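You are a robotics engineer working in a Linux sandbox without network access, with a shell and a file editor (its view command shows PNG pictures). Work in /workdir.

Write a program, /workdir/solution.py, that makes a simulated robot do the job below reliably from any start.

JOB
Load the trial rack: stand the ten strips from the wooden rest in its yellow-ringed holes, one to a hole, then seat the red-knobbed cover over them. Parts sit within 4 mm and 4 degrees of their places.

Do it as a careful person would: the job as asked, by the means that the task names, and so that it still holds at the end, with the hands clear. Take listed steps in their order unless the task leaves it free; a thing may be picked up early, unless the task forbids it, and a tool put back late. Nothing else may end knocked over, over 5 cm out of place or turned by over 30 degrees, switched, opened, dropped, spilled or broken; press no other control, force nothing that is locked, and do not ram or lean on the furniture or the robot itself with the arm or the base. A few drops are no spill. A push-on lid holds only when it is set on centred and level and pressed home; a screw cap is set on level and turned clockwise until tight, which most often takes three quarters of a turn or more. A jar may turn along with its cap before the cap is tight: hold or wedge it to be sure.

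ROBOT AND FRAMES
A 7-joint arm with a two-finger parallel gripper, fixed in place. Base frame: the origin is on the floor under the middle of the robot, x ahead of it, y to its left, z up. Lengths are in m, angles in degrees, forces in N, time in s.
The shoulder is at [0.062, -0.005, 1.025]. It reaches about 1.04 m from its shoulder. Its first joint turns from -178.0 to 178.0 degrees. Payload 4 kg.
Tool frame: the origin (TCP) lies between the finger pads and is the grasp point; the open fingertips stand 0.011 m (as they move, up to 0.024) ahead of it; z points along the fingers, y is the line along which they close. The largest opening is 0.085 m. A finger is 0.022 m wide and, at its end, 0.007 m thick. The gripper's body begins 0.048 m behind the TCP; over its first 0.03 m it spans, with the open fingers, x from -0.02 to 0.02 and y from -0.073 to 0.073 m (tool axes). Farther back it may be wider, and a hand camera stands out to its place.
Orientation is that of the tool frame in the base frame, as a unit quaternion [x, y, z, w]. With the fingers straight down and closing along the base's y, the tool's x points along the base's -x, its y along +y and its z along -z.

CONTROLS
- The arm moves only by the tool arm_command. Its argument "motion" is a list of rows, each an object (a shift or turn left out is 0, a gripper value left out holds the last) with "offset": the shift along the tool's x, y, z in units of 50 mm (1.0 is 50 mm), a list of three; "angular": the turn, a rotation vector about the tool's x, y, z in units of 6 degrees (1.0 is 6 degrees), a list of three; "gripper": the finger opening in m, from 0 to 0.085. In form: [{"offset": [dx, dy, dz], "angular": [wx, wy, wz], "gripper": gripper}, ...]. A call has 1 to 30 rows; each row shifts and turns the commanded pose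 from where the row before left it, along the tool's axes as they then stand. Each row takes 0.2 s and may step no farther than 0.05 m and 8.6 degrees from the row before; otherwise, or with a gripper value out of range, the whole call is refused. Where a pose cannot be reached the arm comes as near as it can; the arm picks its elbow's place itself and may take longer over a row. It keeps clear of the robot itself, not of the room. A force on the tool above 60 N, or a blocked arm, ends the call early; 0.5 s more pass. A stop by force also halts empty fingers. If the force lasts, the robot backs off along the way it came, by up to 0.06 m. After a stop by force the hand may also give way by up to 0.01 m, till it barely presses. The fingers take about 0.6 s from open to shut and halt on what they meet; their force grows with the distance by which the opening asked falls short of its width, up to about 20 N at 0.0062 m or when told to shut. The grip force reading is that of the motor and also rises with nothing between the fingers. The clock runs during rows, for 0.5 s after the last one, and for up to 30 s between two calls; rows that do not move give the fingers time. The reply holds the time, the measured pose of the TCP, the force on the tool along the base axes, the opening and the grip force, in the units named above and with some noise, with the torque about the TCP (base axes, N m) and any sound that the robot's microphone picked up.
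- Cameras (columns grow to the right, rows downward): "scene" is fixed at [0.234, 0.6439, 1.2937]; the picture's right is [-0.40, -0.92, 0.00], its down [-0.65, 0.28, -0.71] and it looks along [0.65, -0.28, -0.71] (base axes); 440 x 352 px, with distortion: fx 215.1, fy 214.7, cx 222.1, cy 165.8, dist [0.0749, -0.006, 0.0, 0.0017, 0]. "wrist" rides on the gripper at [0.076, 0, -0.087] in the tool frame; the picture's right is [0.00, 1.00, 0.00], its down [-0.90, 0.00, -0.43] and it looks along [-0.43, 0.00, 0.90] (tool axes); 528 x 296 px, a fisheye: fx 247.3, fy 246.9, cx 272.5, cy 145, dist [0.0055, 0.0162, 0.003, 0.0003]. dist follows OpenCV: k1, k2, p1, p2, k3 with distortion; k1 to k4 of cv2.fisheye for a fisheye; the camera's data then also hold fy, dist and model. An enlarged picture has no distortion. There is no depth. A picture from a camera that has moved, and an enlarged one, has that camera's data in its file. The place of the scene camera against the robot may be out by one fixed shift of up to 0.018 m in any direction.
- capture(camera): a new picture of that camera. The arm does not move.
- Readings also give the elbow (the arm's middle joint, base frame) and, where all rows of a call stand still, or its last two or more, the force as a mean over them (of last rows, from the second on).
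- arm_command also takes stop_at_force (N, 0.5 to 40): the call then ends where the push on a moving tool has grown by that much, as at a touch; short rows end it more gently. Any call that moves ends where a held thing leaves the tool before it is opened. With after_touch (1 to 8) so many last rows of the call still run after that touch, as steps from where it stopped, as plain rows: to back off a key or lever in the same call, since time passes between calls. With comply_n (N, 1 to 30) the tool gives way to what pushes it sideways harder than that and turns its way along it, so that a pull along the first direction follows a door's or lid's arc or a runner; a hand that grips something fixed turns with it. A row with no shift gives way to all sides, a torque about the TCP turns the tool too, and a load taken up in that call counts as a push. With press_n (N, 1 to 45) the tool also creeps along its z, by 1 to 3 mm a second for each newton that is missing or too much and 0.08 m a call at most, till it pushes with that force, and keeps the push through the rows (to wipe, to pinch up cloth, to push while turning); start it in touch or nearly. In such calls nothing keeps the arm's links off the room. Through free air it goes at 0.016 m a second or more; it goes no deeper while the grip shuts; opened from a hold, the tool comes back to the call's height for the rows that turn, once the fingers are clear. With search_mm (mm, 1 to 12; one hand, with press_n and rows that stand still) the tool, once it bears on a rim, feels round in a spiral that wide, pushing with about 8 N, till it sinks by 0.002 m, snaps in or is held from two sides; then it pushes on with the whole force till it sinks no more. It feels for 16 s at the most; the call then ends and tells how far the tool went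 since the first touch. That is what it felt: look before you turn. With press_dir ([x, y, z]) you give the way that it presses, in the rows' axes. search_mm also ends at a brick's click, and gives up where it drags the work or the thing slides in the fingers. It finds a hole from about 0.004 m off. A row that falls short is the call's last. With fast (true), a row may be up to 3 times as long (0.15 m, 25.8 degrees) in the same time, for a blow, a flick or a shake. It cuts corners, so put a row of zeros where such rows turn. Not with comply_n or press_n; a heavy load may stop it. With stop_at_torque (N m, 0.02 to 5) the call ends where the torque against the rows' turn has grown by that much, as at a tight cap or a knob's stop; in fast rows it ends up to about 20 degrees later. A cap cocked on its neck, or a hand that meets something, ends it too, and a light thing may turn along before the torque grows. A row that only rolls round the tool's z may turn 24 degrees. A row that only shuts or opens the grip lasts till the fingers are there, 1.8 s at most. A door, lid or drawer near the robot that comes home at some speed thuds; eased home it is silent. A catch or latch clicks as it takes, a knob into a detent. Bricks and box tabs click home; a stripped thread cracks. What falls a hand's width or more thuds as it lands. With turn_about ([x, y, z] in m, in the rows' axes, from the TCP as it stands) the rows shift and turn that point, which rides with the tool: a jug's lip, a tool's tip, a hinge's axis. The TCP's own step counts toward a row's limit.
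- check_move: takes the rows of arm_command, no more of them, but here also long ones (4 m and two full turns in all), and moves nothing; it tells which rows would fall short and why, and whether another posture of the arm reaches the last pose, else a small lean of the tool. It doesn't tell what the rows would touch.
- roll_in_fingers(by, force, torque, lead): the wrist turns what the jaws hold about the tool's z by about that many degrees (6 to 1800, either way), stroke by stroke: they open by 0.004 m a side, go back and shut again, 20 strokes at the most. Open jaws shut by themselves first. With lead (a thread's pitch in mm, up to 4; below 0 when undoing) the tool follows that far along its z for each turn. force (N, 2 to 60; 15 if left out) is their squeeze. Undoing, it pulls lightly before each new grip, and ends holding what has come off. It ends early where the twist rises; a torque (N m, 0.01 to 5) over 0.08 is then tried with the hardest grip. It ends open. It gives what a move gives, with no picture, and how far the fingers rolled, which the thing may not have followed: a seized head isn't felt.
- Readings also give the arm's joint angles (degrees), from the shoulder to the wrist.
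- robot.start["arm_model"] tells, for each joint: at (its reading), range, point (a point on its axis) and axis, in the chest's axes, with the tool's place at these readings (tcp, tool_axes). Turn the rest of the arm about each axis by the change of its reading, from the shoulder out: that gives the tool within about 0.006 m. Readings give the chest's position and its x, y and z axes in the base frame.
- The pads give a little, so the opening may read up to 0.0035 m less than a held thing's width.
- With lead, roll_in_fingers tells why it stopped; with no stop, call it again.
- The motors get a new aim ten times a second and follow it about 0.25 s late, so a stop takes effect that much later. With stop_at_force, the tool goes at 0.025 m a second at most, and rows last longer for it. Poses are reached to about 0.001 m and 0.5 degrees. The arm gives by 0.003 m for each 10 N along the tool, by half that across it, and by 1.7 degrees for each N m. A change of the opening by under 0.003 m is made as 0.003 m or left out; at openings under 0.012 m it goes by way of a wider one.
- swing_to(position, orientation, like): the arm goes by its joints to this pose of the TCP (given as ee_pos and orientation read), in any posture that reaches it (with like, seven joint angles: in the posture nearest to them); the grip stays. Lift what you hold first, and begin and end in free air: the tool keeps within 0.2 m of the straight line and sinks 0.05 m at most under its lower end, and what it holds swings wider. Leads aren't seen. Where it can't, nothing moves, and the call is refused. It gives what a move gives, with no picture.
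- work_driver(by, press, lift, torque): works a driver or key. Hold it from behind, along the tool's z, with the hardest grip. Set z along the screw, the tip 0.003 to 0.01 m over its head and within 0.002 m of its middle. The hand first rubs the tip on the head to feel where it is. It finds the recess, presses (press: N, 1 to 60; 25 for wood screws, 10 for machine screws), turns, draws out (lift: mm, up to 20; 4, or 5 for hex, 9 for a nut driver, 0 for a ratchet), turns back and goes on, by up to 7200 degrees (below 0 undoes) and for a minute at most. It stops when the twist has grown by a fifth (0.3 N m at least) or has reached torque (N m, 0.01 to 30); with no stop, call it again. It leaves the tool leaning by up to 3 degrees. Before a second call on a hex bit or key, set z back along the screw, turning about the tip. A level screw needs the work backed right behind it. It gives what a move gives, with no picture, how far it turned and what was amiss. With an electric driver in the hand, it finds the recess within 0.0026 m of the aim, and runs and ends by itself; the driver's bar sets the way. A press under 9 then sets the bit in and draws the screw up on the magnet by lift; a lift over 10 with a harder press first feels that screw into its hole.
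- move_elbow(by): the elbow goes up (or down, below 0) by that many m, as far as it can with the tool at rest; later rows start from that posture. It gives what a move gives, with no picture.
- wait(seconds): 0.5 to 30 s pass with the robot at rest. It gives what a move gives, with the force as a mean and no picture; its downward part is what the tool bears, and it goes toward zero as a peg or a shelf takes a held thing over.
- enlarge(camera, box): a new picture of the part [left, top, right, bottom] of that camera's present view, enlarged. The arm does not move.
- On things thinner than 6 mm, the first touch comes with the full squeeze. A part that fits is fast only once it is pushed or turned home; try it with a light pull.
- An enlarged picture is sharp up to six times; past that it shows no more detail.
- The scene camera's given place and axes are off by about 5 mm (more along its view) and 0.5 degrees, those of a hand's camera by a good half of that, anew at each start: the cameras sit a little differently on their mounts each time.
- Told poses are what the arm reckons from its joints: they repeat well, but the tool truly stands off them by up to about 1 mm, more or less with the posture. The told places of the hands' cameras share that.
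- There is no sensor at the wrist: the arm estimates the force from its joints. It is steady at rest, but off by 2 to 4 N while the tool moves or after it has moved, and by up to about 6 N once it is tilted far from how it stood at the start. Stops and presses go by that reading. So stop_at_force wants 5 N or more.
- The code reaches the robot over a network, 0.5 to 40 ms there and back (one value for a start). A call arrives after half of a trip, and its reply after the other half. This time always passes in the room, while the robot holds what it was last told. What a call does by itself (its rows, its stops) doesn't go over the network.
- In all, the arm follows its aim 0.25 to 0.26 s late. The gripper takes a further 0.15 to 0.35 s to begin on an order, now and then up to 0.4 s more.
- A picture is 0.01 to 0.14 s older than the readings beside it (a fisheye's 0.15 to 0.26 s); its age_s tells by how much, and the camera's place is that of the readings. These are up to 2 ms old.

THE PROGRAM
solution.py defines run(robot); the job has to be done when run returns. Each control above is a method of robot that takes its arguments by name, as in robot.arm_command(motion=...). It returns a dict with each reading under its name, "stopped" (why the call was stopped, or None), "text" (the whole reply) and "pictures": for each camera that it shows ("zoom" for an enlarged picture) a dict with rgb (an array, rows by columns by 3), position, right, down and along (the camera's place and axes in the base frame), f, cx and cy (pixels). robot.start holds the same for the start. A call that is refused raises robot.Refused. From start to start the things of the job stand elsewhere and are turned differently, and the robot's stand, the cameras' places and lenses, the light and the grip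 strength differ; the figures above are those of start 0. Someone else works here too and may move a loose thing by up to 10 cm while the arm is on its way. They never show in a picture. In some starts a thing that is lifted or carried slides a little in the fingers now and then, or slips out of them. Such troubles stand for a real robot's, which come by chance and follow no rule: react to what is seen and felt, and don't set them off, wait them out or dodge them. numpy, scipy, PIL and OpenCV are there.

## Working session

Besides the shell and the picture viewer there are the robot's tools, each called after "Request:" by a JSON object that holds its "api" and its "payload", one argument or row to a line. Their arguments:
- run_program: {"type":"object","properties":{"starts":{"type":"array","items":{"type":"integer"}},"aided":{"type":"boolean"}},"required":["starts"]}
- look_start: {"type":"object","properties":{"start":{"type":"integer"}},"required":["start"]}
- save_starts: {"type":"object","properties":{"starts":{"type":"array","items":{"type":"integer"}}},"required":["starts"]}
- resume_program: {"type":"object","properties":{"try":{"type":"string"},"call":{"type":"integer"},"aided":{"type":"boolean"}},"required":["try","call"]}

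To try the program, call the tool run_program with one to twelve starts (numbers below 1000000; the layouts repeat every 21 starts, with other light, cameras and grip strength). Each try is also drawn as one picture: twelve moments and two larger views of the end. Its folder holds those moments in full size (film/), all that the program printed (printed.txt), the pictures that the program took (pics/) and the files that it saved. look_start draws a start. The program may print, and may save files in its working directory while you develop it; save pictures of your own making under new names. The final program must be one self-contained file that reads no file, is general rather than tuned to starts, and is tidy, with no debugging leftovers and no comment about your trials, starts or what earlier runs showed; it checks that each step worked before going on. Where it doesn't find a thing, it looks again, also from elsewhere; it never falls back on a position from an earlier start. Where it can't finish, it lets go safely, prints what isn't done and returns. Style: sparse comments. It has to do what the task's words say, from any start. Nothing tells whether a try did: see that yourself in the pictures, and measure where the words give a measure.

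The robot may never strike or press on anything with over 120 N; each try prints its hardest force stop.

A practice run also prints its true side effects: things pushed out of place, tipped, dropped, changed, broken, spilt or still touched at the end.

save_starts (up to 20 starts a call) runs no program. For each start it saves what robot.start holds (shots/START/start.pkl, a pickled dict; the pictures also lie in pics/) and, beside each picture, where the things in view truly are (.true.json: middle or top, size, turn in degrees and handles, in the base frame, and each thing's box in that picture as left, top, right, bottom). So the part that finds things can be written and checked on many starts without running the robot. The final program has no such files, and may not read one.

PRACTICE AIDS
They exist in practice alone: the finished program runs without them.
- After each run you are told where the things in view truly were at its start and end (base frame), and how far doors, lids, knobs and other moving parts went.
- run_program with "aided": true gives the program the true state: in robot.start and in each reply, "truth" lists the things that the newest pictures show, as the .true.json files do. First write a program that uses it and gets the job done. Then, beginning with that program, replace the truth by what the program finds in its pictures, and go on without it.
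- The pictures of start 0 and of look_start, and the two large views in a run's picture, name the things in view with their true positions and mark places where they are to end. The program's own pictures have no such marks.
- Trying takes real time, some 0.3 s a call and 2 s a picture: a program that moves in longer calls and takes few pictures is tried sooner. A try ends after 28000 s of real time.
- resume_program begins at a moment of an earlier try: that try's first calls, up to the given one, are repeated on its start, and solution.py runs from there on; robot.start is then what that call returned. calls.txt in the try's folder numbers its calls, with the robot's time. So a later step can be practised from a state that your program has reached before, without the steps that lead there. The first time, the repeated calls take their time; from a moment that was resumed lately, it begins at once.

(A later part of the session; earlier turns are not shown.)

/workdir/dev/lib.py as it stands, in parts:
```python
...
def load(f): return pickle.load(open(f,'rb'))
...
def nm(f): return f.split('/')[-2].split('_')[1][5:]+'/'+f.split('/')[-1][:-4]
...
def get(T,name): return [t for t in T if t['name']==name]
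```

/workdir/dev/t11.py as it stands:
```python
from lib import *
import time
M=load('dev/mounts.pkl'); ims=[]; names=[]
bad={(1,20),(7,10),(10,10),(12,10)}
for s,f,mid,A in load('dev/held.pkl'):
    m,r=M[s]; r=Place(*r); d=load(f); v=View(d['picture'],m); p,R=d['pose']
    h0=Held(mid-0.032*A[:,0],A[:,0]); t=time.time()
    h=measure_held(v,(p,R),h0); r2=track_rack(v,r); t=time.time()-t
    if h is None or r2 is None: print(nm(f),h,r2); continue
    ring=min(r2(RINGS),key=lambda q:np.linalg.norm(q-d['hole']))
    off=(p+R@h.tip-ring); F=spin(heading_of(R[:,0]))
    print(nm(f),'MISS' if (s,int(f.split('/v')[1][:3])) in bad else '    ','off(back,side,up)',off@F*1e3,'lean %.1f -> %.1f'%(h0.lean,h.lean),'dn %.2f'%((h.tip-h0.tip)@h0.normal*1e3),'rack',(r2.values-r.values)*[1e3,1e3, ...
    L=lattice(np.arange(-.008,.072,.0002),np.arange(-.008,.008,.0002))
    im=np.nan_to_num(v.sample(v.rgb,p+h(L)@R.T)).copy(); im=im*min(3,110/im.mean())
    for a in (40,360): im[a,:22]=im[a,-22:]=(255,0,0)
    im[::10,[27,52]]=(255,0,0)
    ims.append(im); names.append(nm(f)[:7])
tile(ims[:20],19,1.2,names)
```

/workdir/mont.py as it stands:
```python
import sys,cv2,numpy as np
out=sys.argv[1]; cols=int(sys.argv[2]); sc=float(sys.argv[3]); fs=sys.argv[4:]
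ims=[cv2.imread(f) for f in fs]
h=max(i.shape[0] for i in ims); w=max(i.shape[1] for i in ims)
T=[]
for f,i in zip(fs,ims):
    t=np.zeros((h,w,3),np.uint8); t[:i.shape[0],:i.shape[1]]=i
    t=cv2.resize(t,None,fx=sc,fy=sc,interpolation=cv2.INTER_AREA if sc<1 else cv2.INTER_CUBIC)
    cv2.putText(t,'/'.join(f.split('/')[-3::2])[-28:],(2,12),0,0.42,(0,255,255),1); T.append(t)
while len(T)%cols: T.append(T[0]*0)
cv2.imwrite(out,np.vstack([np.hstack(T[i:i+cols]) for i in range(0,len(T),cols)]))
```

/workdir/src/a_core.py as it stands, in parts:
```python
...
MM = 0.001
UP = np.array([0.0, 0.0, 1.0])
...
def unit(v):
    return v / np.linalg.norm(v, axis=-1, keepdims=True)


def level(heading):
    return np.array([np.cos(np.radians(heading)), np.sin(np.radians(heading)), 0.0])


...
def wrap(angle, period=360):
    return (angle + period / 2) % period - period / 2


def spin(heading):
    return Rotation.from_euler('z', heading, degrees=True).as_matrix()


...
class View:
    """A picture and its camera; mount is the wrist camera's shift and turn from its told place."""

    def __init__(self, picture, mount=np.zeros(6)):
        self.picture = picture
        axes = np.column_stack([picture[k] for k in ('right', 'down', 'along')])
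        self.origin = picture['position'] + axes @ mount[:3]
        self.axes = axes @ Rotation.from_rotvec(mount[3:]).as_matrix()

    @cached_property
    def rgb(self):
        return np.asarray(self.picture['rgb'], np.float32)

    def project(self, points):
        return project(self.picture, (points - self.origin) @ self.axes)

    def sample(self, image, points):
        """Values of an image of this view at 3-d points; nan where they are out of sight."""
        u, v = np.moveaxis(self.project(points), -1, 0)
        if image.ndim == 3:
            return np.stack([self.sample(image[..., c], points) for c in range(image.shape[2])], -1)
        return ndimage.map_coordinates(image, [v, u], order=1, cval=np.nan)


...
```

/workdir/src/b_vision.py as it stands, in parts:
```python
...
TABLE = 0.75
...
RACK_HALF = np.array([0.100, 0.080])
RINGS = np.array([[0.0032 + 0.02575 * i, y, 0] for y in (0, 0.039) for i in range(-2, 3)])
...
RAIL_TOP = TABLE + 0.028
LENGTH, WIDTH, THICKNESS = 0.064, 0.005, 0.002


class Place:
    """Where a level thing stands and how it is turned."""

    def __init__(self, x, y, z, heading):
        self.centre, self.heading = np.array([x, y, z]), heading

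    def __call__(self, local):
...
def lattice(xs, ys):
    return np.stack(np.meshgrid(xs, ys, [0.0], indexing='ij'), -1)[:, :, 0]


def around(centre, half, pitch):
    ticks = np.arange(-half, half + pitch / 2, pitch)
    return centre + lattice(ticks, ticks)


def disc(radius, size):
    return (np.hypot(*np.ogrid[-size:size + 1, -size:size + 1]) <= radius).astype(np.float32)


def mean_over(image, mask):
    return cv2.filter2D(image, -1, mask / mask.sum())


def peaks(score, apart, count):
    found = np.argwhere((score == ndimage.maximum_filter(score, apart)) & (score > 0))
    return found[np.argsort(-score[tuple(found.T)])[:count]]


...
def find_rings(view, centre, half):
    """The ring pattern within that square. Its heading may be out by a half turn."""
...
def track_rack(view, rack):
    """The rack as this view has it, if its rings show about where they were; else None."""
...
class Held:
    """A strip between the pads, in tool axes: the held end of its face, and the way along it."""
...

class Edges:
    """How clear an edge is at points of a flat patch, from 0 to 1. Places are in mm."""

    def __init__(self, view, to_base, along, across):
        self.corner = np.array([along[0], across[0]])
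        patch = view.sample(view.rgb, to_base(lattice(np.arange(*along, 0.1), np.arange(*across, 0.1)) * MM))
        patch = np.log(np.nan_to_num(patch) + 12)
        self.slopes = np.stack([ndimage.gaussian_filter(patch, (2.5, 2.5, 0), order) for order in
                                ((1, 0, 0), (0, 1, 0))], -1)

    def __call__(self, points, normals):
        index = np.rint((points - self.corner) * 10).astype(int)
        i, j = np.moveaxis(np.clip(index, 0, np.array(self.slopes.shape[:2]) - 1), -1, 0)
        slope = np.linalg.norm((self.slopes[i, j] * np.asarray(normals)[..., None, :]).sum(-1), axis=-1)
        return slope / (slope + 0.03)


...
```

```bash
cd /workdir && cat runs/013_start10/log.txt; echo; head -48 runs/013_start7/log.txt
```

```text
swing    t 6.5 tip err [-0.93 -0.01  0.02] rot 0.08 F [ 0.4 -1.3  1. ]
  still  t 7.2 tip err [-0.   -0.06  0.22] rot 0.19 F [ 0.5 -0.9  1.4]
  still  t 8.0 tip err [-0.01 -0.02  0.22] rot 0.08 F [ 0.4 -0.9  1.4]
down     t 9.1 tip err [ 0.09 -0.1   0.05] rot 0.27 F [ 0.6 -1.5  1.9]
  still  t 9.9 tip err [-0.34  0.07  0.11] rot 0.19 F [ 0.5 -1.3  1.7]
  still  t 10.6 tip err [-0.34  0.07  0.21] rot 0.19 F [ 0.5 -1.3  1.6]
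  still  t 11.3 tip err [-0.34  0.07  0.11] rot 0.19 F [ 0.4 -1.3  1.7]
  still  t 12.1 tip err [-0.34  0.07  0.11] rot 0.19 F [ 0.5 -1.3  1.7]
down16   t 13.0 tip err [-0.6   0.26 -0.37] rot 0.23 F [ 0.5 -1.6  1.6]
  still  t 13.7 tip err [-0.44  0.09  0.01] rot 0.08 F [ 0.5 -1.6  1.7]
  still  t 14.5 tip err [-0.44  0.09  0.01] rot 0.08 F [ 0.5 -1.6  1.5]
  still  t 15.2 tip err [-0.44  0.05 -0.09] rot 0.19 F [ 0.5 -1.6  1.5]
[0, 1, 0] t 15.9 tip err [ 0.17  0.04 -0.19] rot 0.08 F [ 0.4 -1.1  1.5]
  still  t 16.7 tip err [ 0.   -0.03 -0.27] rot 0.25 F [ 0.4 -1.1  1.5]
  still  t 17.4 tip err [ 0.06 -0.1  -0.19] rot 0.15 F [ 0.4 -1.2  1.4]
[0, -0.5, 0] t 18.2 tip err [ 0.06  0.4  -0.19] rot 0.15 F [ 0.4 -1.1  1.5]
  still  t 18.9 tip err [ 0.06  0.4  -0.19] rot 0.15 F [ 0.5 -1.2  1.4]
  still  t 19.6 tip err [ 0.06  0.4  -0.19] rot 0.15 F [ 0.4 -1.1  1.4]
[0, -0.5, 0] t 20.4 tip err [-0.44  0.05 -0.19] rot 0.19 F [ 0.4 -1.   1.3]
  still  t 21.1 tip err [-0.37  0.21  0.01] rot 0.08 F [ 0.4 -1.1  1.3]
  still  t 21.8 tip err [-0.44  0.16 -0.07] rot 0.25 F [ 0.3 -1.   1.3]
[1, 0, 0] t 22.6 tip err [ 0.28  0.15 -0.09] rot 0.08 F [ 0.6 -1.1  1.5]
  still  t 23.3 tip err [ 0.03 -0.03 -0.47] rot 0.25 F [ 0.4 -1.1  1.4]
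  still  t 24.0 tip err [ 0.01 -0.01 -0.39] rot 0.08 F [ 0.4 -1.1  1.5]
[-0.5, 0, 0] t 24.8 tip err [-0.27  0.75 -0.29] rot 0.08 F [ 0.3 -1.2  1.1]
  still  t 25.5 tip err [-0.14  0.63 -0.59] rot 0.19 F [ 0.2 -1.2  1.1]
  still  t 26.2 tip err [-0.18  0.65 -0.49] rot 0.15 F [ 0.2 -1.3  1.1]
[0, 0.3, 0] t 27.0 tip err [-0.18  0.35 -0.49] rot 0.15 F [ 0.2 -1.2  1.1]
  still  t 27.7 tip err [-0.14  0.33 -0.49] rot 0.19 F [ 0.3 -1.2  1.1]
  still  t 28.5 tip err [-0.14  0.33 -0.49] rot 0.19 F [ 0.3 -1.2  1.1]
[0, -2, 0] t 29.2 tip err [-0.03 -0.1  -0.49] rot 0.19 F [ 0.6 -1.1  0.7]
  still  t 29.9 tip err [-0.08  0.14 -0.39] rot 0.08 F [ 0.5 -1.1  0.8]
  still  t 30.7 tip err [-0.05 -0.   -0.39] rot 0.19 F [ 0.5 -1.2  0.8]
creep    t 31.8 tip err [-0.46  0.01 -0.29] rot 0.19 F [ 0.6 -0.7  0.7]
creep    t 33.0 tip err [-0.27  0.06 -0.09] rot 0.19 F [ 0.3 -0.9  1.1]
creep    t 34.1 tip err [-0.23 -0.1  -0.39] rot 0.08 F [ 0.4 -1.3  0.8]
creep    t 35.2 tip err [-0.37  0.04 -0.59] rot 0.19 F [ 0.6 -1.   1. ]
feel     t 37.2 tip err [-0.16 -0.43 -0.49] rot 0.19 F [ 0.5 -0.5  0.9]
  still  t 37.9 tip err [-0.18 -0.34 -0.09] rot 0.19 F [ 0.5 -0.5  0.9]
  still  t 38.6 tip err [-0.19 -0.3   0.01] rot 0.08 F [ 0.5 -0.5  0.8]
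clock: 38.6
ee_pos: [0.719, 0.0792, 0.8367]
orientation: [-0.581, 0.718, 0.241, 0.298]
wrist_force: [0.5, -0.5, 0.8]
mean force: [0.53, -0.49, 0.83]
ft_torque: [-0.18, 0.14, 0.04]
finger_gap: 0.0056
gripper_force: 0.1
joint angles: [-14.8, 61.0, -5.1, 63.1, -45.9, 65.0, -66.2]
elbow: [0.4139, -0.099, 1.23]
joints allow a turn about the tool's z of: [110.0, -290.0]
chest position: [0.0, -0.0001, 1.0249]
chest axes: [[1.0, 0.0, 0.0], [0.0, 1.0, 0.0], [0.0, 0.0, 1.0]]
swing    t 5.3 tip err [-0.22  0.05 -0.65] rot 0.29 F [-0.9 -1.7 -0.9]
  still  t 6.0 tip err [-0.06 -0.34  0.05] rot 0.29 F [-0.8 -1.1 -0.4]
  still  t 6.7 tip err [ 0.03 -0.38  0.05] rot 0.29 F [-0.8 -1.1 -0.4]
down     t 7.8 tip err [-0.3   0.01  0.51] rot 0.09 F [ 0.4 -0.8 -0.9]
  still  t 8.5 tip err [ 0.09 -0.32  0.17] rot 0.08 F [-0.2  0.5 -0.8]
  still  t 9.2 tip err [-0.   -0.29  0.27] rot 0.08 F [-0.1  0.6 -0.7]
  still  t 9.9 tip err [-0.   -0.29  0.17] rot 0.08 F [-0.1  0.5 -0.8]
  still  t 10.6 tip err [-0.   -0.29  0.17] rot 0.08 F [-0.1  0.6 -0.9]
down16   t 11.6 tip err [-0.44 -0.37 -0.32] rot 0.16 F [-1.1 -0.7 -0.1]
  still  t 12.3 tip err [-0.21  0.01  0.17] rot 0.08 F [-1.1 -0.7  0. ]
  still  t 13.0 tip err [-0.17  0.11  0.17] rot 0.08 F [-1.  -0.6 -0.1]
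  still  t 13.7 tip err [-0.17  0.11  0.07] rot 0.08 F [-1.1 -0.6  0. ]
[0, 1, 0] t 14.4 tip err [ 0.26 -0.1   0.07] rot 0.08 F [-0.4 -0.1  0.5]
  still  t 15.1 tip err [ 0.19 -0.28 -0.03] rot 0.08 F [-0.4  0.   0.5]
  still  t 15.8 tip err [ 0.07 -0.39  0.08] rot 0.16 F [-0.5  0.   0.5]
[0, -0.5, 0] t 16.5 tip err [0.23 0.31 0.07] rot 0.08 F [-0.4  0.   0.5]
  still  t 17.2 tip err [0.23 0.31 0.07] rot 0.08 F [-0.4 -0.1  0.5]
  still  t 18.0 tip err [0.23 0.31 0.07] rot 0.08 F [-0.4 -0.1  0.5]
[0, -0.5, 0] t 18.7 tip err [-0.17  0.11  0.07] rot 0.08 F [-0.2  0.1  0.8]
  still  t 19.4 tip err [-0.09  0.29  0.17] rot 0.08 F [-0.2  0.   0.8]
  still  t 20.1 tip err [-0.09  0.29 -0.03] rot 0.08 F [-0.3  0.1  0.8]
[1, 0, 0] t 20.8 tip err [-0.08 -0.49  0.08] rot 0.16 F [ 0.1 -1.   0.4]
  still  t 21.5 tip err [-0.02 -0.34  0.15] rot 0.18 F [ 0.1 -0.9  0.5]
  still  t 22.2 tip err [-0.02 -0.34  0.05] rot 0.18 F [ 0.2 -0.8  0.4]
[-0.5, 0, 0] t 23.0 tip err [ 0.44 -0.43  0.05] rot 0.18 F [ 0.2 -0.9  0.5]
  still  t 23.7 tip err [ 0.44 -0.43  0.05] rot 0.18 F [ 0.2 -0.9  0.4]
  still  t 24.4 tip err [ 0.48 -0.34  0.15] rot 0.18 F [ 0.2 -0.9  0.4]
[0, 0.3, 0] t 25.1 tip err [ 0.44 -0.73  0.15] rot 0.18 F [ 0.1 -1.   0.5]
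  still  t 25.8 tip err [ 0.48 -0.64  0.15] rot 0.18 F [ 0.1 -0.9  0.5]
  still  t 26.5 tip err [ 0.48 -0.64  0.15] rot 0.18 F [ 0.2 -1.   0.5]
[0, -2, 0] t 27.2 tip err [ 0.06 -0.11 -0.23] rot 0.08 F [ 0.9 -1.1  0.6]
  still  t 27.9 tip err [ 0.28 -0.18 -0.05] rot 0.18 F [ 0.9 -1.1  0.7]
  still  t 28.7 tip err [ 0.15 -0.15 -0.23] rot 0.08 F [ 0.9 -1.1  0.6]
creep    t 29.8 tip err [ 0.06 -0.11 -0.63] rot 0.08 F [-0.3 -0.8  0.9]
creep    t 30.9 tip err [ 0.1  -0.02 -0.63] rot 0.08 F [-1.6 -0.8  1.5]
creep    t 32.0 tip err [ 0.06 -0.11 -0.43] rot 0.08 F [-0.9  1.3 -0.4]
creep    t 33.1 tip err [-0.14  0.19 -0.73] rot 0.08 F [-0.7  0.2  1.1]
feel     t 35.0 tip err [-0.2   0.32 -0.23] rot 0.08 F [-0.8  0.1 -0.1]
  still  t 35.7 tip err [0.1  0.44 0.05] rot 0.18 F [-0.8  0.  -0.1]
  still  t 36.4 tip err [0.01 0.47 0.05] rot 0.18 F [-0.7  0.   0. ]
clock: 36.4
ee_pos: [0.4722, -0.4744, 0.8368]
orientation: [-0.178, 0.907, 0.074, 0.374]
wrist_force: [-0.7, 0.0, 0.0]
mean force: [-0.78, 0.09, -0.09]
ft_torque: [-0.29, -0.23, -0.15]
finger_gap: 0.0059
gripper_force: 0.0
```

```bash
cd /workdir && ls runs/011_start22/ && python3 mont.py m1.png 3 1 runs/011_start22/z*.png; cat runs/011_start22/printed.txt | head -40
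```

```text
calls.txt
film
film.png
pics
printed.txt
solution.py
z001_above.json
z001_above.png
z002_hover.json
z002_hover.png
z003_held.json
z003_held.png
z004_lifted.json
z004_lifted.png
z005_over.json
z005_over.png
z006_near.json
z006_near.png
z007_down.json
z007_down.png
z008_above.json
z008_above.png
z009_side.json
z009_side.png
dict_keys(['stopped', 'text', 'clock', 'ee_pos', 'orientation', 'wrist_force', 'ft_torque', 'finger_gap', 'gripper_force', 'joint angles', 'elbow', 'chest position', 'chest axes', '2.67 times; it has an f, cx and cy of its own', 'truth', 'pictures', 'arm_model'])
go [0.6417 0.1038 0.9684] err [-0.5  0.   0.3] [-0.11 -0.01 -0.02] None 123.0 [8.9, 26.2, -0.6, 93.0, -1.7, 36.0, 3.6] F [-1.7, -1.2, 0.9] gap 0.0853 0.1
go [0.5756 0.3652 0.9637] err [-1.   0.1 -0.8] [-0.23  0.24 -0.16] None 125.3 [48.8, 33.7, 11.4, 81.5, 10.2, 44.4, -38.4] F [-1.1, -1.2, 1.7] gap 0.0853 0.1
z001_above [('trial rack', [0.692, 0.111, 0.775], 102.0, 0, [0.75, 0.8]), ('trial cover', [0.606, 0.369, 0.782], 98.0, 0, [0.75, 0.815])]
go [0.6004 0.3687 0.8673] err [-0.1 -0.6 -1.7] [-0.13  0.19 -0.11] None 126.9 [40.9, 46.6, 6.0, 71.8, 4.2, 48.6, -31.6] F [-1.7, 0.3, 0.6] gap 0.0451 0.1
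z002_hover [('trial rack', [0.692, 0.111, 0.775], 102.0, 0, [0.75, 0.8]), ('trial cover', [0.606, 0.369, 0.782], 98.0, 0, [0.75, 0.815])]
go [0.6004 0.3687 0.8173] err [-0.3 -0.2 -1.3] [-0.13  0.19 -0.11] None 129.5 [41.0, 50.3, 6.2, 74.4, 4.3, 42.4, -32.4] F [-1.0, 0.3, 2.2] gap 0.0451 0.1
grip [0.6004 0.3687 0.8173] err [-0.4 -0.3 -0.3] [-0.13  0.19 -0.11] None 130.6 [41.0, 50.2, 6.2, 74.5, 4.3, 42.3, -32.3] F [-1.9, -0.4, 4.1] gap 0.0239 33.5
z003_held [('trial rack', [0.692, 0.111, 0.775], 102.0, 0, [0.75, 0.8]), ('trial cover', [0.606, 0.369, 0.782], 97.0, 0, [0.75, 0.815])]
go [0.6004 0.3687 0.9273] err [-0.2  0.5 -1.2] [-0.13  0.19 -0.11] None 133.4 [40.8, 43.0, 5.9, 67.0, 4.1, 56.9, -30.7] F [-1.4, -0.1, -1.6] gap 0.0239 34.2
z004_lifted [('trial rack', [0.692, 0.111, 0.775], 102.0, 0, [0.75, 0.8]), ('trial cover', [0.606, 0.369, 0.892], 97.0, 0, [0.859, 0.924])]
go [0.6864 0.1098 0.9273] err [0.3 0.5 1.4] [-0.41 -0.02 -0.1 ] None 137.4 [9.5, 39.3, -0.4, 73.7, 0.1, 52.0, 2.2] F [-2.7, -0.3, -0.6] gap 0.0239 33.5
z005_over [('trial rack', [0.692, 0.111, 0.775], 102.0, 0, [0.75, 0.8]), ('trial cover', [0.692, 0.111, 0.894], 101.0, 0, [0.861, 0.927])]
go [0.6864 0.1098 0.8753] err [0.5 0.3 0.3] [-0.41 -0.02 -0.1 ] None 139.8 [9.5, 42.7, -0.4, 77.7, 0.1, 44.5, 2.1] F [-2.2, -0.3, 1.4] gap 0.0239 33.6
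z006_near [('trial rack', [0.692, 0.111, 0.775], 102.0, 0, [0.75, 0.8]), ('trial cover', [0.693, 0.111, 0.841], 101.0, 0, [0.808, 0.875])]
go [0.6864 0.1098 0.8703] err [ 0.3 -0.   0.5] [-0.41 -0.02 -0.1 ] None 141.3 [9.4, 43.0, -0.5, 78.2, 0.1, 43.8, 2.2] F [-1.7, -0.5, 1.3] gap 0.0239 34.0
go [0.6864 0.1098 0.8653] err [ 0.6 -0.   1.1] [-0.41 -0.02 -0.1 ] None 142.9 [9.4, 43.4, -0.5, 78.4, 0.1, 43.2, 2.2] F [-0.6, -0.2, 1.0] gap 0.0239 34.0
go [0.6864 0.1098 0.8603] err [1.1 0.1 1. ] [-0.41 -0.02 -0.1 ] None 144.4 [9.4, 43.8, -0.5, 78.6, 0.1, 42.6, 2.2] F [-1.0, -0.4, 0.3] gap 0.0239 33.8
go [0.6864 0.1098 0.8553] err [1.2 0.1 3.6] [-0.21  0.12  0.05] None 146.0 [9.3, 44.0, -0.6, 78.8, 0.0, 42.1, 2.3] F [-1.2, -1.4, 4.9] gap 0.0239 33.8
go [0.6876 0.1099 0.8539] err [0. 0. 5.] [-0.02  0.35 -0.13] None 147.5 [9.3, 43.9, -0.6, 79.0, 0.1, 41.7, 2.3] F [-3.1, -1.5, 11.2] gap 0.0239 33.5
go [0.6876 0.1099 0.8539] err [0.1 0.  4.8] [-0.02  0.23 -0.  ] None 149.0 [9.3, 43.8, -0.6, 79.4, 0.1, 41.1, 2.3] F [-7.0, -2.1, 18.2] gap 0.0239 33.7
go [0.6877 0.1099 0.8537] err [0.  0.  4.8] [-0.04  0.34 -0.  ] None 150.6 [9.2, 43.7, -0.6, 79.7, 0.1, 40.6, 2.3] F [-9.7, -2.7, 24.9] gap 0.0239 33.8
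go [0.6877 0.1099 0.8535] err [0.5 0.1 3.7] [0.1  0.12 0.01] None 152.1 [9.2, 43.8, -0.7, 79.9, 0.0, 40.2, 2.4] F [-10.9, -1.7, 27.8] gap 0.0239 33.4
z007_down [('trial rack', [0.692, 0.111, 0.775], 102.0, 0, [0.75, 0.8]), ('trial cover', [0.694, 0.111, 0.824], 101.0, 0, [0.792, 0.857])]
grip [0.6882 0.11   0.8572] err [0.  0.6 0. ] [ 0.01 -0.11  0.  ] None 154.2 [9.2, 43.7, -0.7, 79.9, 0.0, 40.3, 2.4] F [-1.3, 0.1, 1.2] gap 0.0447 0.0
go [0.6882 0.11   0.9172] err [ -0.4  -0.4 -20.5] [-0.34 -0.97 -0.15] None 155.5 [9.5, 41.3, -0.4, 76.3, 0.3, 47.2, 2.1] F [-2.6, 0.9, -0.5] gap 0.0447 0.1
go [0.6619 0.1046 0.9987] err [-0.1 -0.2 -0.9] [ 0.15 -0.01  0.04] None 157.1 [7.7, 27.0, -1.9, 85.8, -0.8, 42.3, 3.2] F [-2.4, -0.9, 1.2] gap 0.0447 0.0
z008_above [('trial rack', [0.692, 0.111, 0.775], 102.0, 0, [0.75, 0.8]), ('trial cover', [0.694, 0.111, 0.824], 101.0, 0, [0.792, 0.857])]
go [ 0.692  -0.0372  0.9407] err [ 0.5  0.3 -0.4] [-0.1   0.03 -0.05] None 161.1 [-16.9, 58.4, 6.4, 41.1, -38.0, 94.3, -67.3] F [0.3, -0.4, 1.6] gap 0.0447 0.0
z009_side [('trial rack', [0.692, 0.111, 0.775], 102.0, 0, [0.75, 0.8]), ('trial cover', [0.694, 0.111, 0.824], 101.0, 0, [0.792, 0.857])]
```

View /workdir/m1.png

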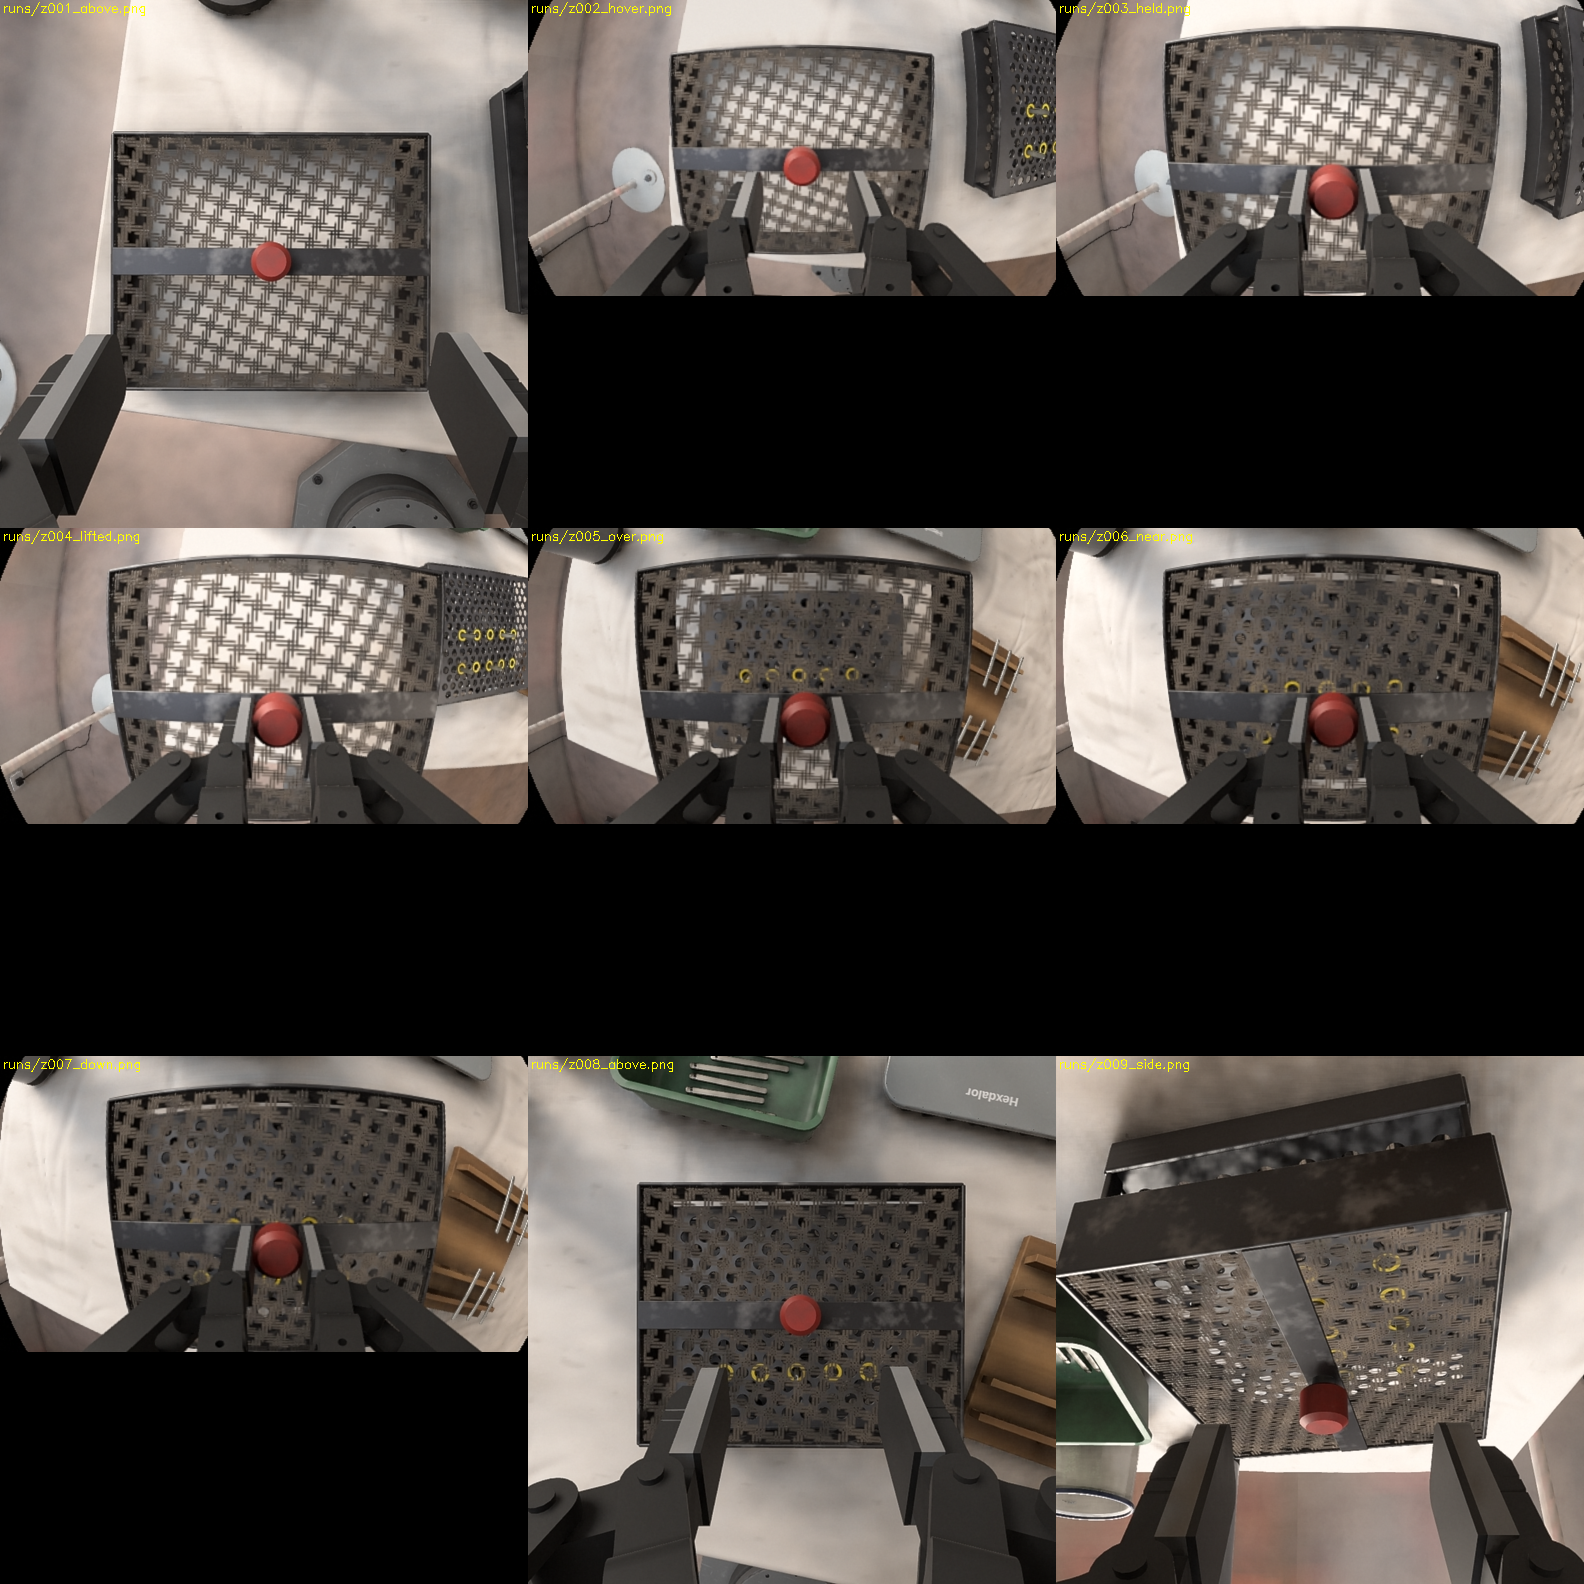

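```bash
cd /workdir && python3 - <<'EOF'
s=open('/workdir/src/b_vision.py').read()
s=s.replace("""LENGTH, WIDTH, THICKNESS = 0.064, 0.005, 0.002
""","""LENGTH, WIDTH, THICKNESS = 0.064, 0.005, 0.002
OUTLINE_LENGTH = 0.0646
HOLE_DEPTH = 0.043
COVER_HALF = np.array([0.105, 0.085])
COVER_WALL = 0.040
COVER_OVERLAP = 0.008
KNOB_RISE = 0.025
KNOB_WIDTH = 0.024
""")
a=s.index("class Edges:")
s=s[:a]+'''def pairs(s, t):
    return np.stack(np.broadcast_arrays(s, t), -1)


class Edges:
    """How clear an edge is, from 0 to 1, on a flat patch that holds a strip. Places are in mm."""

    def __init__(self, view, to_base, along, across):
        self.corner = np.array([along[0], across[0]])
        patch = view.sample(view.rgb, to_base(lattice(np.arange(*along, 0.1), np.arange(*across, 0.1)) * MM))
        slopes = [ndimage.gaussian_filter(patch, (2.5, 2.5, 0), order) for order in ((1, 0, 0), (0, 1, 0))]
        self.slopes = np.nan_to_num(np.stack(slopes, -1) / (np.median(np.nan_to_num(patch)) + 12))

    def __call__(self, points, normals):
        index = np.rint((points - self.corner) * 10).astype(int)
        i, j = np.moveaxis(np.clip(index, 0, np.array(self.slopes.shape[:2]) - 1), -1, 0)
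        slope = np.linalg.norm((self.slopes[i, j] * np.asarray(normals)[..., None, :]).sum(-1), axis=-1)
        return slope / (slope + 0.03)

    def centre_line(self, s, near, far, widths=(4.9,)):
        """The line between the two clearest long edges, within near of the axis at s[0] and far at s[-1]."""
        a, b, width = (x.ravel()[:, None] for x in np.meshgrid(np.arange(-near, near, 0.1),
                                                                np.arange(-far, far, 0.1), widths))
        middle = a + (b - a) * (s - s[0]) / (s[-1] - s[0])
        lanes = [self(pairs(s, middle + k * width), [0, 1]).mean(1) for k in (-0.5, 0.5, -0.25, 0, 0.25)]
        score = np.mean(lanes[:2], 0) - 0.5 * np.mean(lanes[2:], 0)
        return np.poly1d(np.polyfit(s, middle[score.argmax()], 1)), score.max()

    def crossings(self, s, line):
        return self(pairs(s[:, None], line(s)[:, None] + np.linspace(-1.4, 1.4, 8)), [1, 0]).mean(1)


def highest_between(s, values, low, high):
    """For each s, the highest value from s + low to s + high."""
    offset = s - s[:, None]
    return np.where((offset > low) & (offset < high), values, 0).max(1)


def measure_held(view, pose, held):
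    """The strip as it now lies between the pads; None if it does not show."""
    p, R = pose
    edges = Edges(view, lambda local: p + held(local) @ R.T, (-12, 80), (-8, 8))
    line, clear = edges.centre_line(np.arange(20, 58.0), 2.5, 4)
    s = np.arange(-10, 78, 0.1)
    crossings = edges.crossings(s, line)
    ends = np.where(s < 9, crossings - highest_between(s, crossings, 0.9, 18), -1)
    arc, eye = (np.array([level(a)[:2] for a in angles]) for angles in (range(-60, 61, 15), range(0, 360, 30)))
    axis = pairs(s, line(s))[:, None]
    tips = (edges(axis + [-2.5, 0] + 2.5 * arc, arc).mean(1)
            + 0.7 * edges(axis + [-4.3, 0] + [1.15, 0.85] * eye, eye).mean(1))
    tips = np.where(s > 45, tips - highest_between(s, crossings, -16, -6.5), -1)
    print('      held: sides %.2f end %.2f tip %.2f' % (clear, ends.max(), tips.max()), np.round([line(0), line(64), s[ends.argmax()], s[tips.argmax()] - 64], 2))  # DEV
    if clear < 0.2 or ends.max() < 0.08 or tips.max() < 0.3:
        return None
    lens = (view.origin - p) @ R
    rays = unit(held(np.array([[at, line(at), 0] for at in s[[ends.argmax(), tips.argmax()]]]) * MM) - lens)

    def moved(x):
        along = unit(held.axes @ [1, x[3], x[4]])
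        return Held(held(x[:3]) + 0.006 * (held.along - along), along)

    def misfit(x):
        off = np.cross(moved(x)([[0, 0, 0], [OUTLINE_LENGTH, 0, 0]]) - lens, rays)
        return np.r_[off.ravel() / (0.15 * MM), x[2] / (0.5 * MM), x[4] / 0.03]

    return moved(least_squares(misfit, np.zeros(5), x_scale='jac').x)


def stands_in(view, hole):
    """Whether a strip rises from that hole, upright and as high as a seated one."""
    across = unit(np.cross(UP, hole - view.origin))
    edges = Edges(view, lambda local: hole + local @ [UP, across, np.cross(UP, across)], (0, 36), (-9, 9))
    line, clear = edges.centre_line(np.arange(4, 18, 0.5), 2, 3.5, (4.0, 4.5, 5.0))
    s = np.arange(4, 34, 0.1)
    crossings = edges.crossings(s, line)
    tops = crossings - highest_between(s, crossings, -10, -2.5)
    top = s[np.where(s > 12, tops, -1).argmax()]
    print('      stub: sides %.2f top %.2f at %.1f' % (clear, tops[s > 12].max(), top), np.round([line(0), line(21)], 1))  # DEV
    return clear > 0.3 and abs(top * MM - (LENGTH - HOLE_DEPTH)) < 0.004


def border(half, count=24):
    """Points along the sides of a rectangle, and the way out at each."""
    ticks = np.linspace(-0.92, 0.92, count)
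    points = [pairs(sign, ticks)[:, ::order] for sign in (-1, 1) for order in (1, -1)]
    points = np.pad(np.vstack(points), ((0, 0), (0, 1)))
    return points * np.r_[half, 0], np.trunc(points)


def outline_contrast(view, place, half, gaps=(0.0015, 0.004)):
    """How much darker it is just inside that rectangle than just outside."""
    points, outward = border(half)
    steps = outward * np.array(gaps)[:, None, None]
    outer, inner = (view.sample(view.grey, place(points + sign * steps)).mean(0) for sign in (1, -1))
    return np.clip(np.nan_to_num((outer - inner) / (outer + inner + 20)), -0.3, 0.3).mean()


def turned_round(rack):
    return Place(*rack(2 * RINGS.mean(0)), rack.heading + 180)


def fit_outline(view, place, half, rise=0.5 * MM):
    """Fit a dark rectangle's top edge; rise is how sure its height is. None if too little of it shows."""
    points, outward = border(half)
    start = place.values
    for reach in (0.007, 0.003):
        steps = np.arange(-reach, reach, 0.2 * MM)
        samples = place(points[:, None] + outward[:, None] * steps[:, None])
        grey = view.sample(view.grey, samples)
        slope = np.nan_to_num(ndimage.gaussian_filter1d(grey, 3, order=1) / (grey.mean(1, keepdims=True) + 10))
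        seen = slope.max(1) > 0.02
        rays = samples[np.arange(len(points)), slope.argmax(1)] - view.origin

        def misfit(x):
            hits = view.origin + rays * ((x[2] - view.origin[2]) / rays[:, 2:])
            off = (((hits - x[:3]) @ spin(x[3]) - points) * outward).sum(1)
            return np.r_[off[seen] / (0.5 * MM), (x - start) / [0.02, 0.02, rise / 3, 10]]

        fit = least_squares(misfit, place.values, x_scale='jac', loss='cauchy')
        place = Place(*fit.x)
    close = np.zeros(len(points), bool)
    close[seen] = np.abs(fit.fun[:-4]) < 1.6
    sides = close.reshape(4, -1).sum(1)
    print('      outline', sides, np.round((place.values - start) * [1e3, 1e3, 1e3, 1], 1))  # DEV
    return place if (sides >= 5).sum() >= 3 and close.sum() >= 30 else None


def find_cover(view, centre, half, rim=TABLE + COVER_WALL):
    """A red knob in the middle of a dark rectangle; the place is at the height of the rim."""
    points = around(np.r_[centre[:2], rim + 0.7 * KNOB_RISE], half, 2 * MM)
    r, g, b = np.moveaxis(view.rgb, -1, 0)
    red = np.nan_to_num(view.sample(np.clip((r - np.maximum(g, b)) / (r + 15), 0, 0.45), points))
    score = mean_over(red, disc(5.5, 14)) - mean_over(red, disc(14, 14) - disc(10, 14))
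    best, found = 0.08, None
    for knob in points[tuple(peaks(score - 0.15, 15, 5).T)]:
        for heading in range(0, 180, 2):
            place = Place(*knob[:2], rim, heading)
            contrast = outline_contrast(view, place, COVER_HALF, (0.004, 0.007, 0.010))
            if contrast > best:
                best, found = contrast, place
    return found
'''
open('/workdir/src/b_vision.py','w').write(s)
s=open('/workdir/src/a_core.py').read()
s=s.replace("""    def project(self, points):
        return project(self.picture""","""    @cached_property
    def grey(self):
        return self.rgb.mean(2)

    def project(self, points):
        return project(self.picture""")
open('/workdir/src/a_core.py','w').write(s)
EOF
python3 dev/t11.py
cat > dev/t12.py <<'EOF'
from lib import *
M=load('dev/mounts.pkl')
for s in (1,7,10,12,18,19):
    m,r=M[s]; r=Place(*r)
    d=load(f'runs/012_start{s}/v003_rack.pkl'); v=View(d['picture']); q=find_rings(v,r.centre,0.15)
    print(s,'rack',round(wrap(q.heading-r.heading)),outline_contrast(v,q,RACK_HALF,(0.004,0.008)),outline_contrast(v,turned_round(q),RACK_HALF,(0.004,0.008)))
    d=load(f'runs/012_start{s}/v002_cover.pkl'); c=get(d['truth'],'trial cover')[0]
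    e=lambda q: None if q is None else np.r_[(q.centre-c['centre'])[:2]*1e3,wrap(q.heading-c['yaw'],180)]
    v=View(load(f'runs/012_start{s}/v001_overview.pkl')['picture']); print('  overview',e(find_cover(v,v.origin,0.6)))
    v=View(d['picture'],m); q=find_cover(v,np.array(c['centre']),0.15); print('  coarse',e(q),'fine',e(fit_outline(v,q,COVER_HALF)))
    for f in sorted(glob.glob(f'runs/012_start{s}/v*placed.pkl')):
        d=load(f); v=View(d['picture'],m); q=track_rack(v,r) or r
        print('  ',nm(f),stands_in(v,min(q(RINGS),key=lambda x:np.linalg.norm(x-d['hole']))))
EOF
python3 dev/t12.py
```

```text
      held: sides 0.78 end 0.59 tip 0.77 [-0.32  0.38  0.6   1.8 ]
1/v010_over <S.Held object at 0x7fcd0ce91a50> None
      held: sides 0.66 end 0.60 tip 1.04 [-0.15  0.02  1.    1.3 ]
1/v015_over      off(back,side,up) [-2.74 -0.26 19.94] lean 45.2 -> 45.6 dn -0.47 rack [-0.02 -1.39  0.45  0.06] 3 0.13s
      held: sides 0.73 end 0.52 tip 1.20 [-0.72  0.31  0.6   1.5 ]
1/v020_over MISS off(back,side,up) [-0.2   1.98 20.75] lean 45.0 -> 44.5 dn 0.49 rack [-0.7  -0.63 -0.35 -0.02] 3 0.16s
      held: sides 0.65 end 0.62 tip 0.94 [-0.07  0.79  0.5   1.7 ]
7/v010_over MISS off(back,side,up) [-1.72 -1.27 19.55] lean 44.9 -> 44.0 dn 0.97 rack [-0.68 -0.87  0.14  0.02] 3 0.18s
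      held: sides 0.65 end 0.63 tip 1.19 [0.45 0.62 0.9  1.6 ]
7/v015_over      off(back,side,up) [-1.31 -0.91 18.51] lean 45.0 -> 44.8 dn 0.16 rack [-0.6  -0.62  0.01  0.15] 4 0.18s
      held: sides 0.66 end 0.62 tip 0.86 [ 0.92 -0.11  1.3   2.1 ]
7/v020_over      off(back,side,up) [-1.15 -0.08 19.81] lean 45.1 -> 44.8 dn 0.33 rack [-0.47 -0.21 -0.55  0.06] 5 0.18s
      held: sides 0.63 end 0.54 tip 1.02 [-0.88  0.33 -0.3   0.2 ]
10/v010_over MISS off(back,side,up) [-0.93 -1.17 18.68] lean 45.2 -> 45.3 dn -0.13 rack [ 0.24 -0.08  0.91  0.09] 2 0.19s
      held: sides 0.56 end 0.60 tip 1.32 [-0.5 -0.5  1.6  2.4]
10/v015_over      off(back,side,up) [-0.04 -2.48 17.75] lean 45.2 -> 44.9 dn 0.30 rack [-0.05  0.12  0.45  0.07] 3 0.16s
      held: sides 0.70 end 0.58 tip 0.90 [-1.02 -0.32  1.4   2.  ]
10/v020_over      off(back,side,up) [-0.44 -0.46 17.84] lean 45.0 -> 44.9 dn 0.01 rack [-0.96  1.33 -0.3   0.16] 4 0.14s
      held: sides 0.70 end 0.58 tip 1.03 [-0.55 -0.38  1.3   2.4 ]
10/v021_over      off(back,side,up) [-0.62 -1.57 16.91] lean 45.0 -> 44.3 dn 0.75 rack [-0.36  0.08  0.7   0.13] 4 0.17s
      held: sides 0.63 end 0.54 tip 1.11 [-0.66 -0.14  1.5   0.8 ]
12/v010_over MISS off(back,side,up) [-5.38 -0.21 19.48] lean 30.0 -> 32.9 dn -3.12 rack [ 0.1  -2.02 -0.41  0.1 ] 3 0.17s
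      held: sides 0.65 end 0.64 tip 1.15 [-0.3 -0.3  1.   1.6]
12/v015_over      off(back,side,up) [-0.93 -0.02 19.49] lean 45.1 -> 45.1 dn -0.00 rack [-0.29 -0.64 -0.48  0.02] 4 0.17s
      held: sides 0.66 end 0.53 tip 0.90 [0.  0.  0.3 1.5]
12/v020_over      off(back,side,up) [-0.08  0.66 19.77] lean 42.0 -> 41.1 dn 1.05 rack [-0.42 -1.13 -0.46  0.06] 5 0.15s
      held: sides 0.53 end 0.39 tip 1.20 [ 0.76  0.24 -0.3   0.5 ]
18/v010_over      off(back,side,up) [ 0.59  0.32 19.1 ] lean 32.8 -> 32.4 dn 0.44 rack [-0.57 -0.85  0.05 -0.01] 2 0.17s
      held: sides 0.72 end 0.53 tip 1.32 [0.3 0.3 0.4 1.1]
18/v015_over      off(back,side,up) [ 0.43  0.08 19.19] lean 45.1 -> 44.9 dn 0.16 rack [-0.52 -0.37  0.2  -0.  ] 3 0.14s
      held: sides 0.71 end 0.52 tip 1.33 [-0.05  0.12  0.4   1.1 ]
18/v020_over      off(back,side,up) [ 0.66  0.75 19.74] lean 45.3 -> 45.2 dn 0.16 rack [-0.41 -0.36  0.09  0.02] 4 0.16s
      held: sides 0.53 end 0.57 tip 1.13 [ 0.26 -0.26 -0.1   1.2 ]
19/v010_over      off(back,side,up) [ 1.   -0.64 20.28] lean 33.1 -> 31.6 dn 1.60 rack [ 0.25 -0.26 -0.38 -0.31] 2 0.16s
      held: sides 0.77 end 0.59 tip 1.43 [0.1 0.1 0.7 1.3]
19/v015_over      off(back,side,up) [-0.03  1.02 20.11] lean 44.8 -> 44.8 dn -0.00 rack [ 0.14 -0.48  0.1  -0.16] 3 0.15s
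      held: sides 0.57 end 0.56 tip 1.06 [ 0.06 -0.46  0.9   1.3 ]
19/v020_over      off(back,side,up) [-0.18 -0.11 20.63] lean 42.0 -> 42.3 dn -0.35 rack [ 0.44 -0.05 -0.4   0.06] 4 0.16s
1 rack 180 -0.017866366 0.16892464
  overview [-3.8 -4.1  0. ]
      outline [22 18 19 24] [ 0.3  0.9 -1.3  1.9]
  coarse [-2. -2. -2.] fine [-1.72 -1.05 -0.14]
      stub: sides 0.68 top 0.76 at 20.9 [-0.5 -0.4]
   1/v011_placed True
      stub: sides 0.74 top 0.78 at 20.7 [-0.1 -0.1]
   1/v016_placed True
      stub: sides 0.39 top 0.32 at 24.5 [-1.4 -3.9]
   1/v021_placed True
7 rack -1 0.2539282 0.021086425
  overview None
      outline [22 21 24 24] [ 0.3 -0.8 -2.5 -1.5]
  coarse [-2.  0.  1.] fine [-1.7  -0.83 -0.48]
      stub: sides 0.59 top 0.75 at 16.8 [-0.5 -1.6]
   7/v011_placed False
      stub: sides 0.56 top 0.76 at 22.9 [-0.1 -0.2]
   7/v016_placed True
      stub: sides 0.59 top 0.79 at 22.8 [-0.4 -0.3]
   7/v021_placed True
10 rack 0 0.19436242 0.03996196
  overview None
      outline [23 18 12 24] [-0.8 -0.3 -0.7  0.4]
  coarse [ 2.  0. -1.] fine [ 1.22 -0.32 -0.58]
      stub: sides 0.34 top 0.03 at 16.4 [ 3.1 -3.3]
   10/v011_placed False
      stub: sides 0.81 top 0.80 at 20.7 [0.7 0.7]
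   10/v016_placed True
12 rack 0 0.20102525 -0.0033864186
  overview [-2.6 -5.2  2. ]
      outline [24 24 23 24] [-0.2  0.3 -1.1  0.1]
  coarse [0. 0. 0.] fine [-0.22  0.3   0.14]
      stub: sides 0.29 top 0.06 at 15.0 [-3.2  4.5]
   12/v011_placed False
      stub: sides 0.70 top 0.79 at 20.7 [0.1 0.1]
   12/v016_placed True
      stub: sides 0.69 top 0.75 at 20.3 [-0.9 -0.8]
   12/v021_placed True
18 rack 0 0.23415196 0.064251386
  overview [-2.4 -2.5  4. ]
      outline [24 23 24 24] [-0.5 -0.4 -2.8  0. ]
  coarse [0. 0. 0.] fine [-0.51 -0.37  0.02]
      stub: sides 0.71 top 0.77 at 20.0 [-0.4 -0.4]
   18/v011_placed True
      stub: sides 0.69 top 0.81 at 19.7 [0.1 0.2]
   18/v016_placed True
      stub: sides 0.70 top 0.80 at 19.6 [-0.   0.1]
   18/v021_placed True
19 rack 179 0.03861278 0.21511269
  overview [ -1.1 -10.5   3. ]
      outline [24 24 20 19] [-0.7 -0.3 -3.1  1. ]
  coarse [-2.  0. -1.] fine [-2.73 -0.33  0.03]
      stub: sides 0.79 top 0.84 at 20.6 [0.7 0.8]
   19/v011_placed True
      stub: sides 0.77 top 0.81 at 19.7 [-0.9 -0.9]
   19/v016_placed True
      stub: sides 0.73 top 0.85 at 20.2 [1. 1.]
   19/v021_placed True
```

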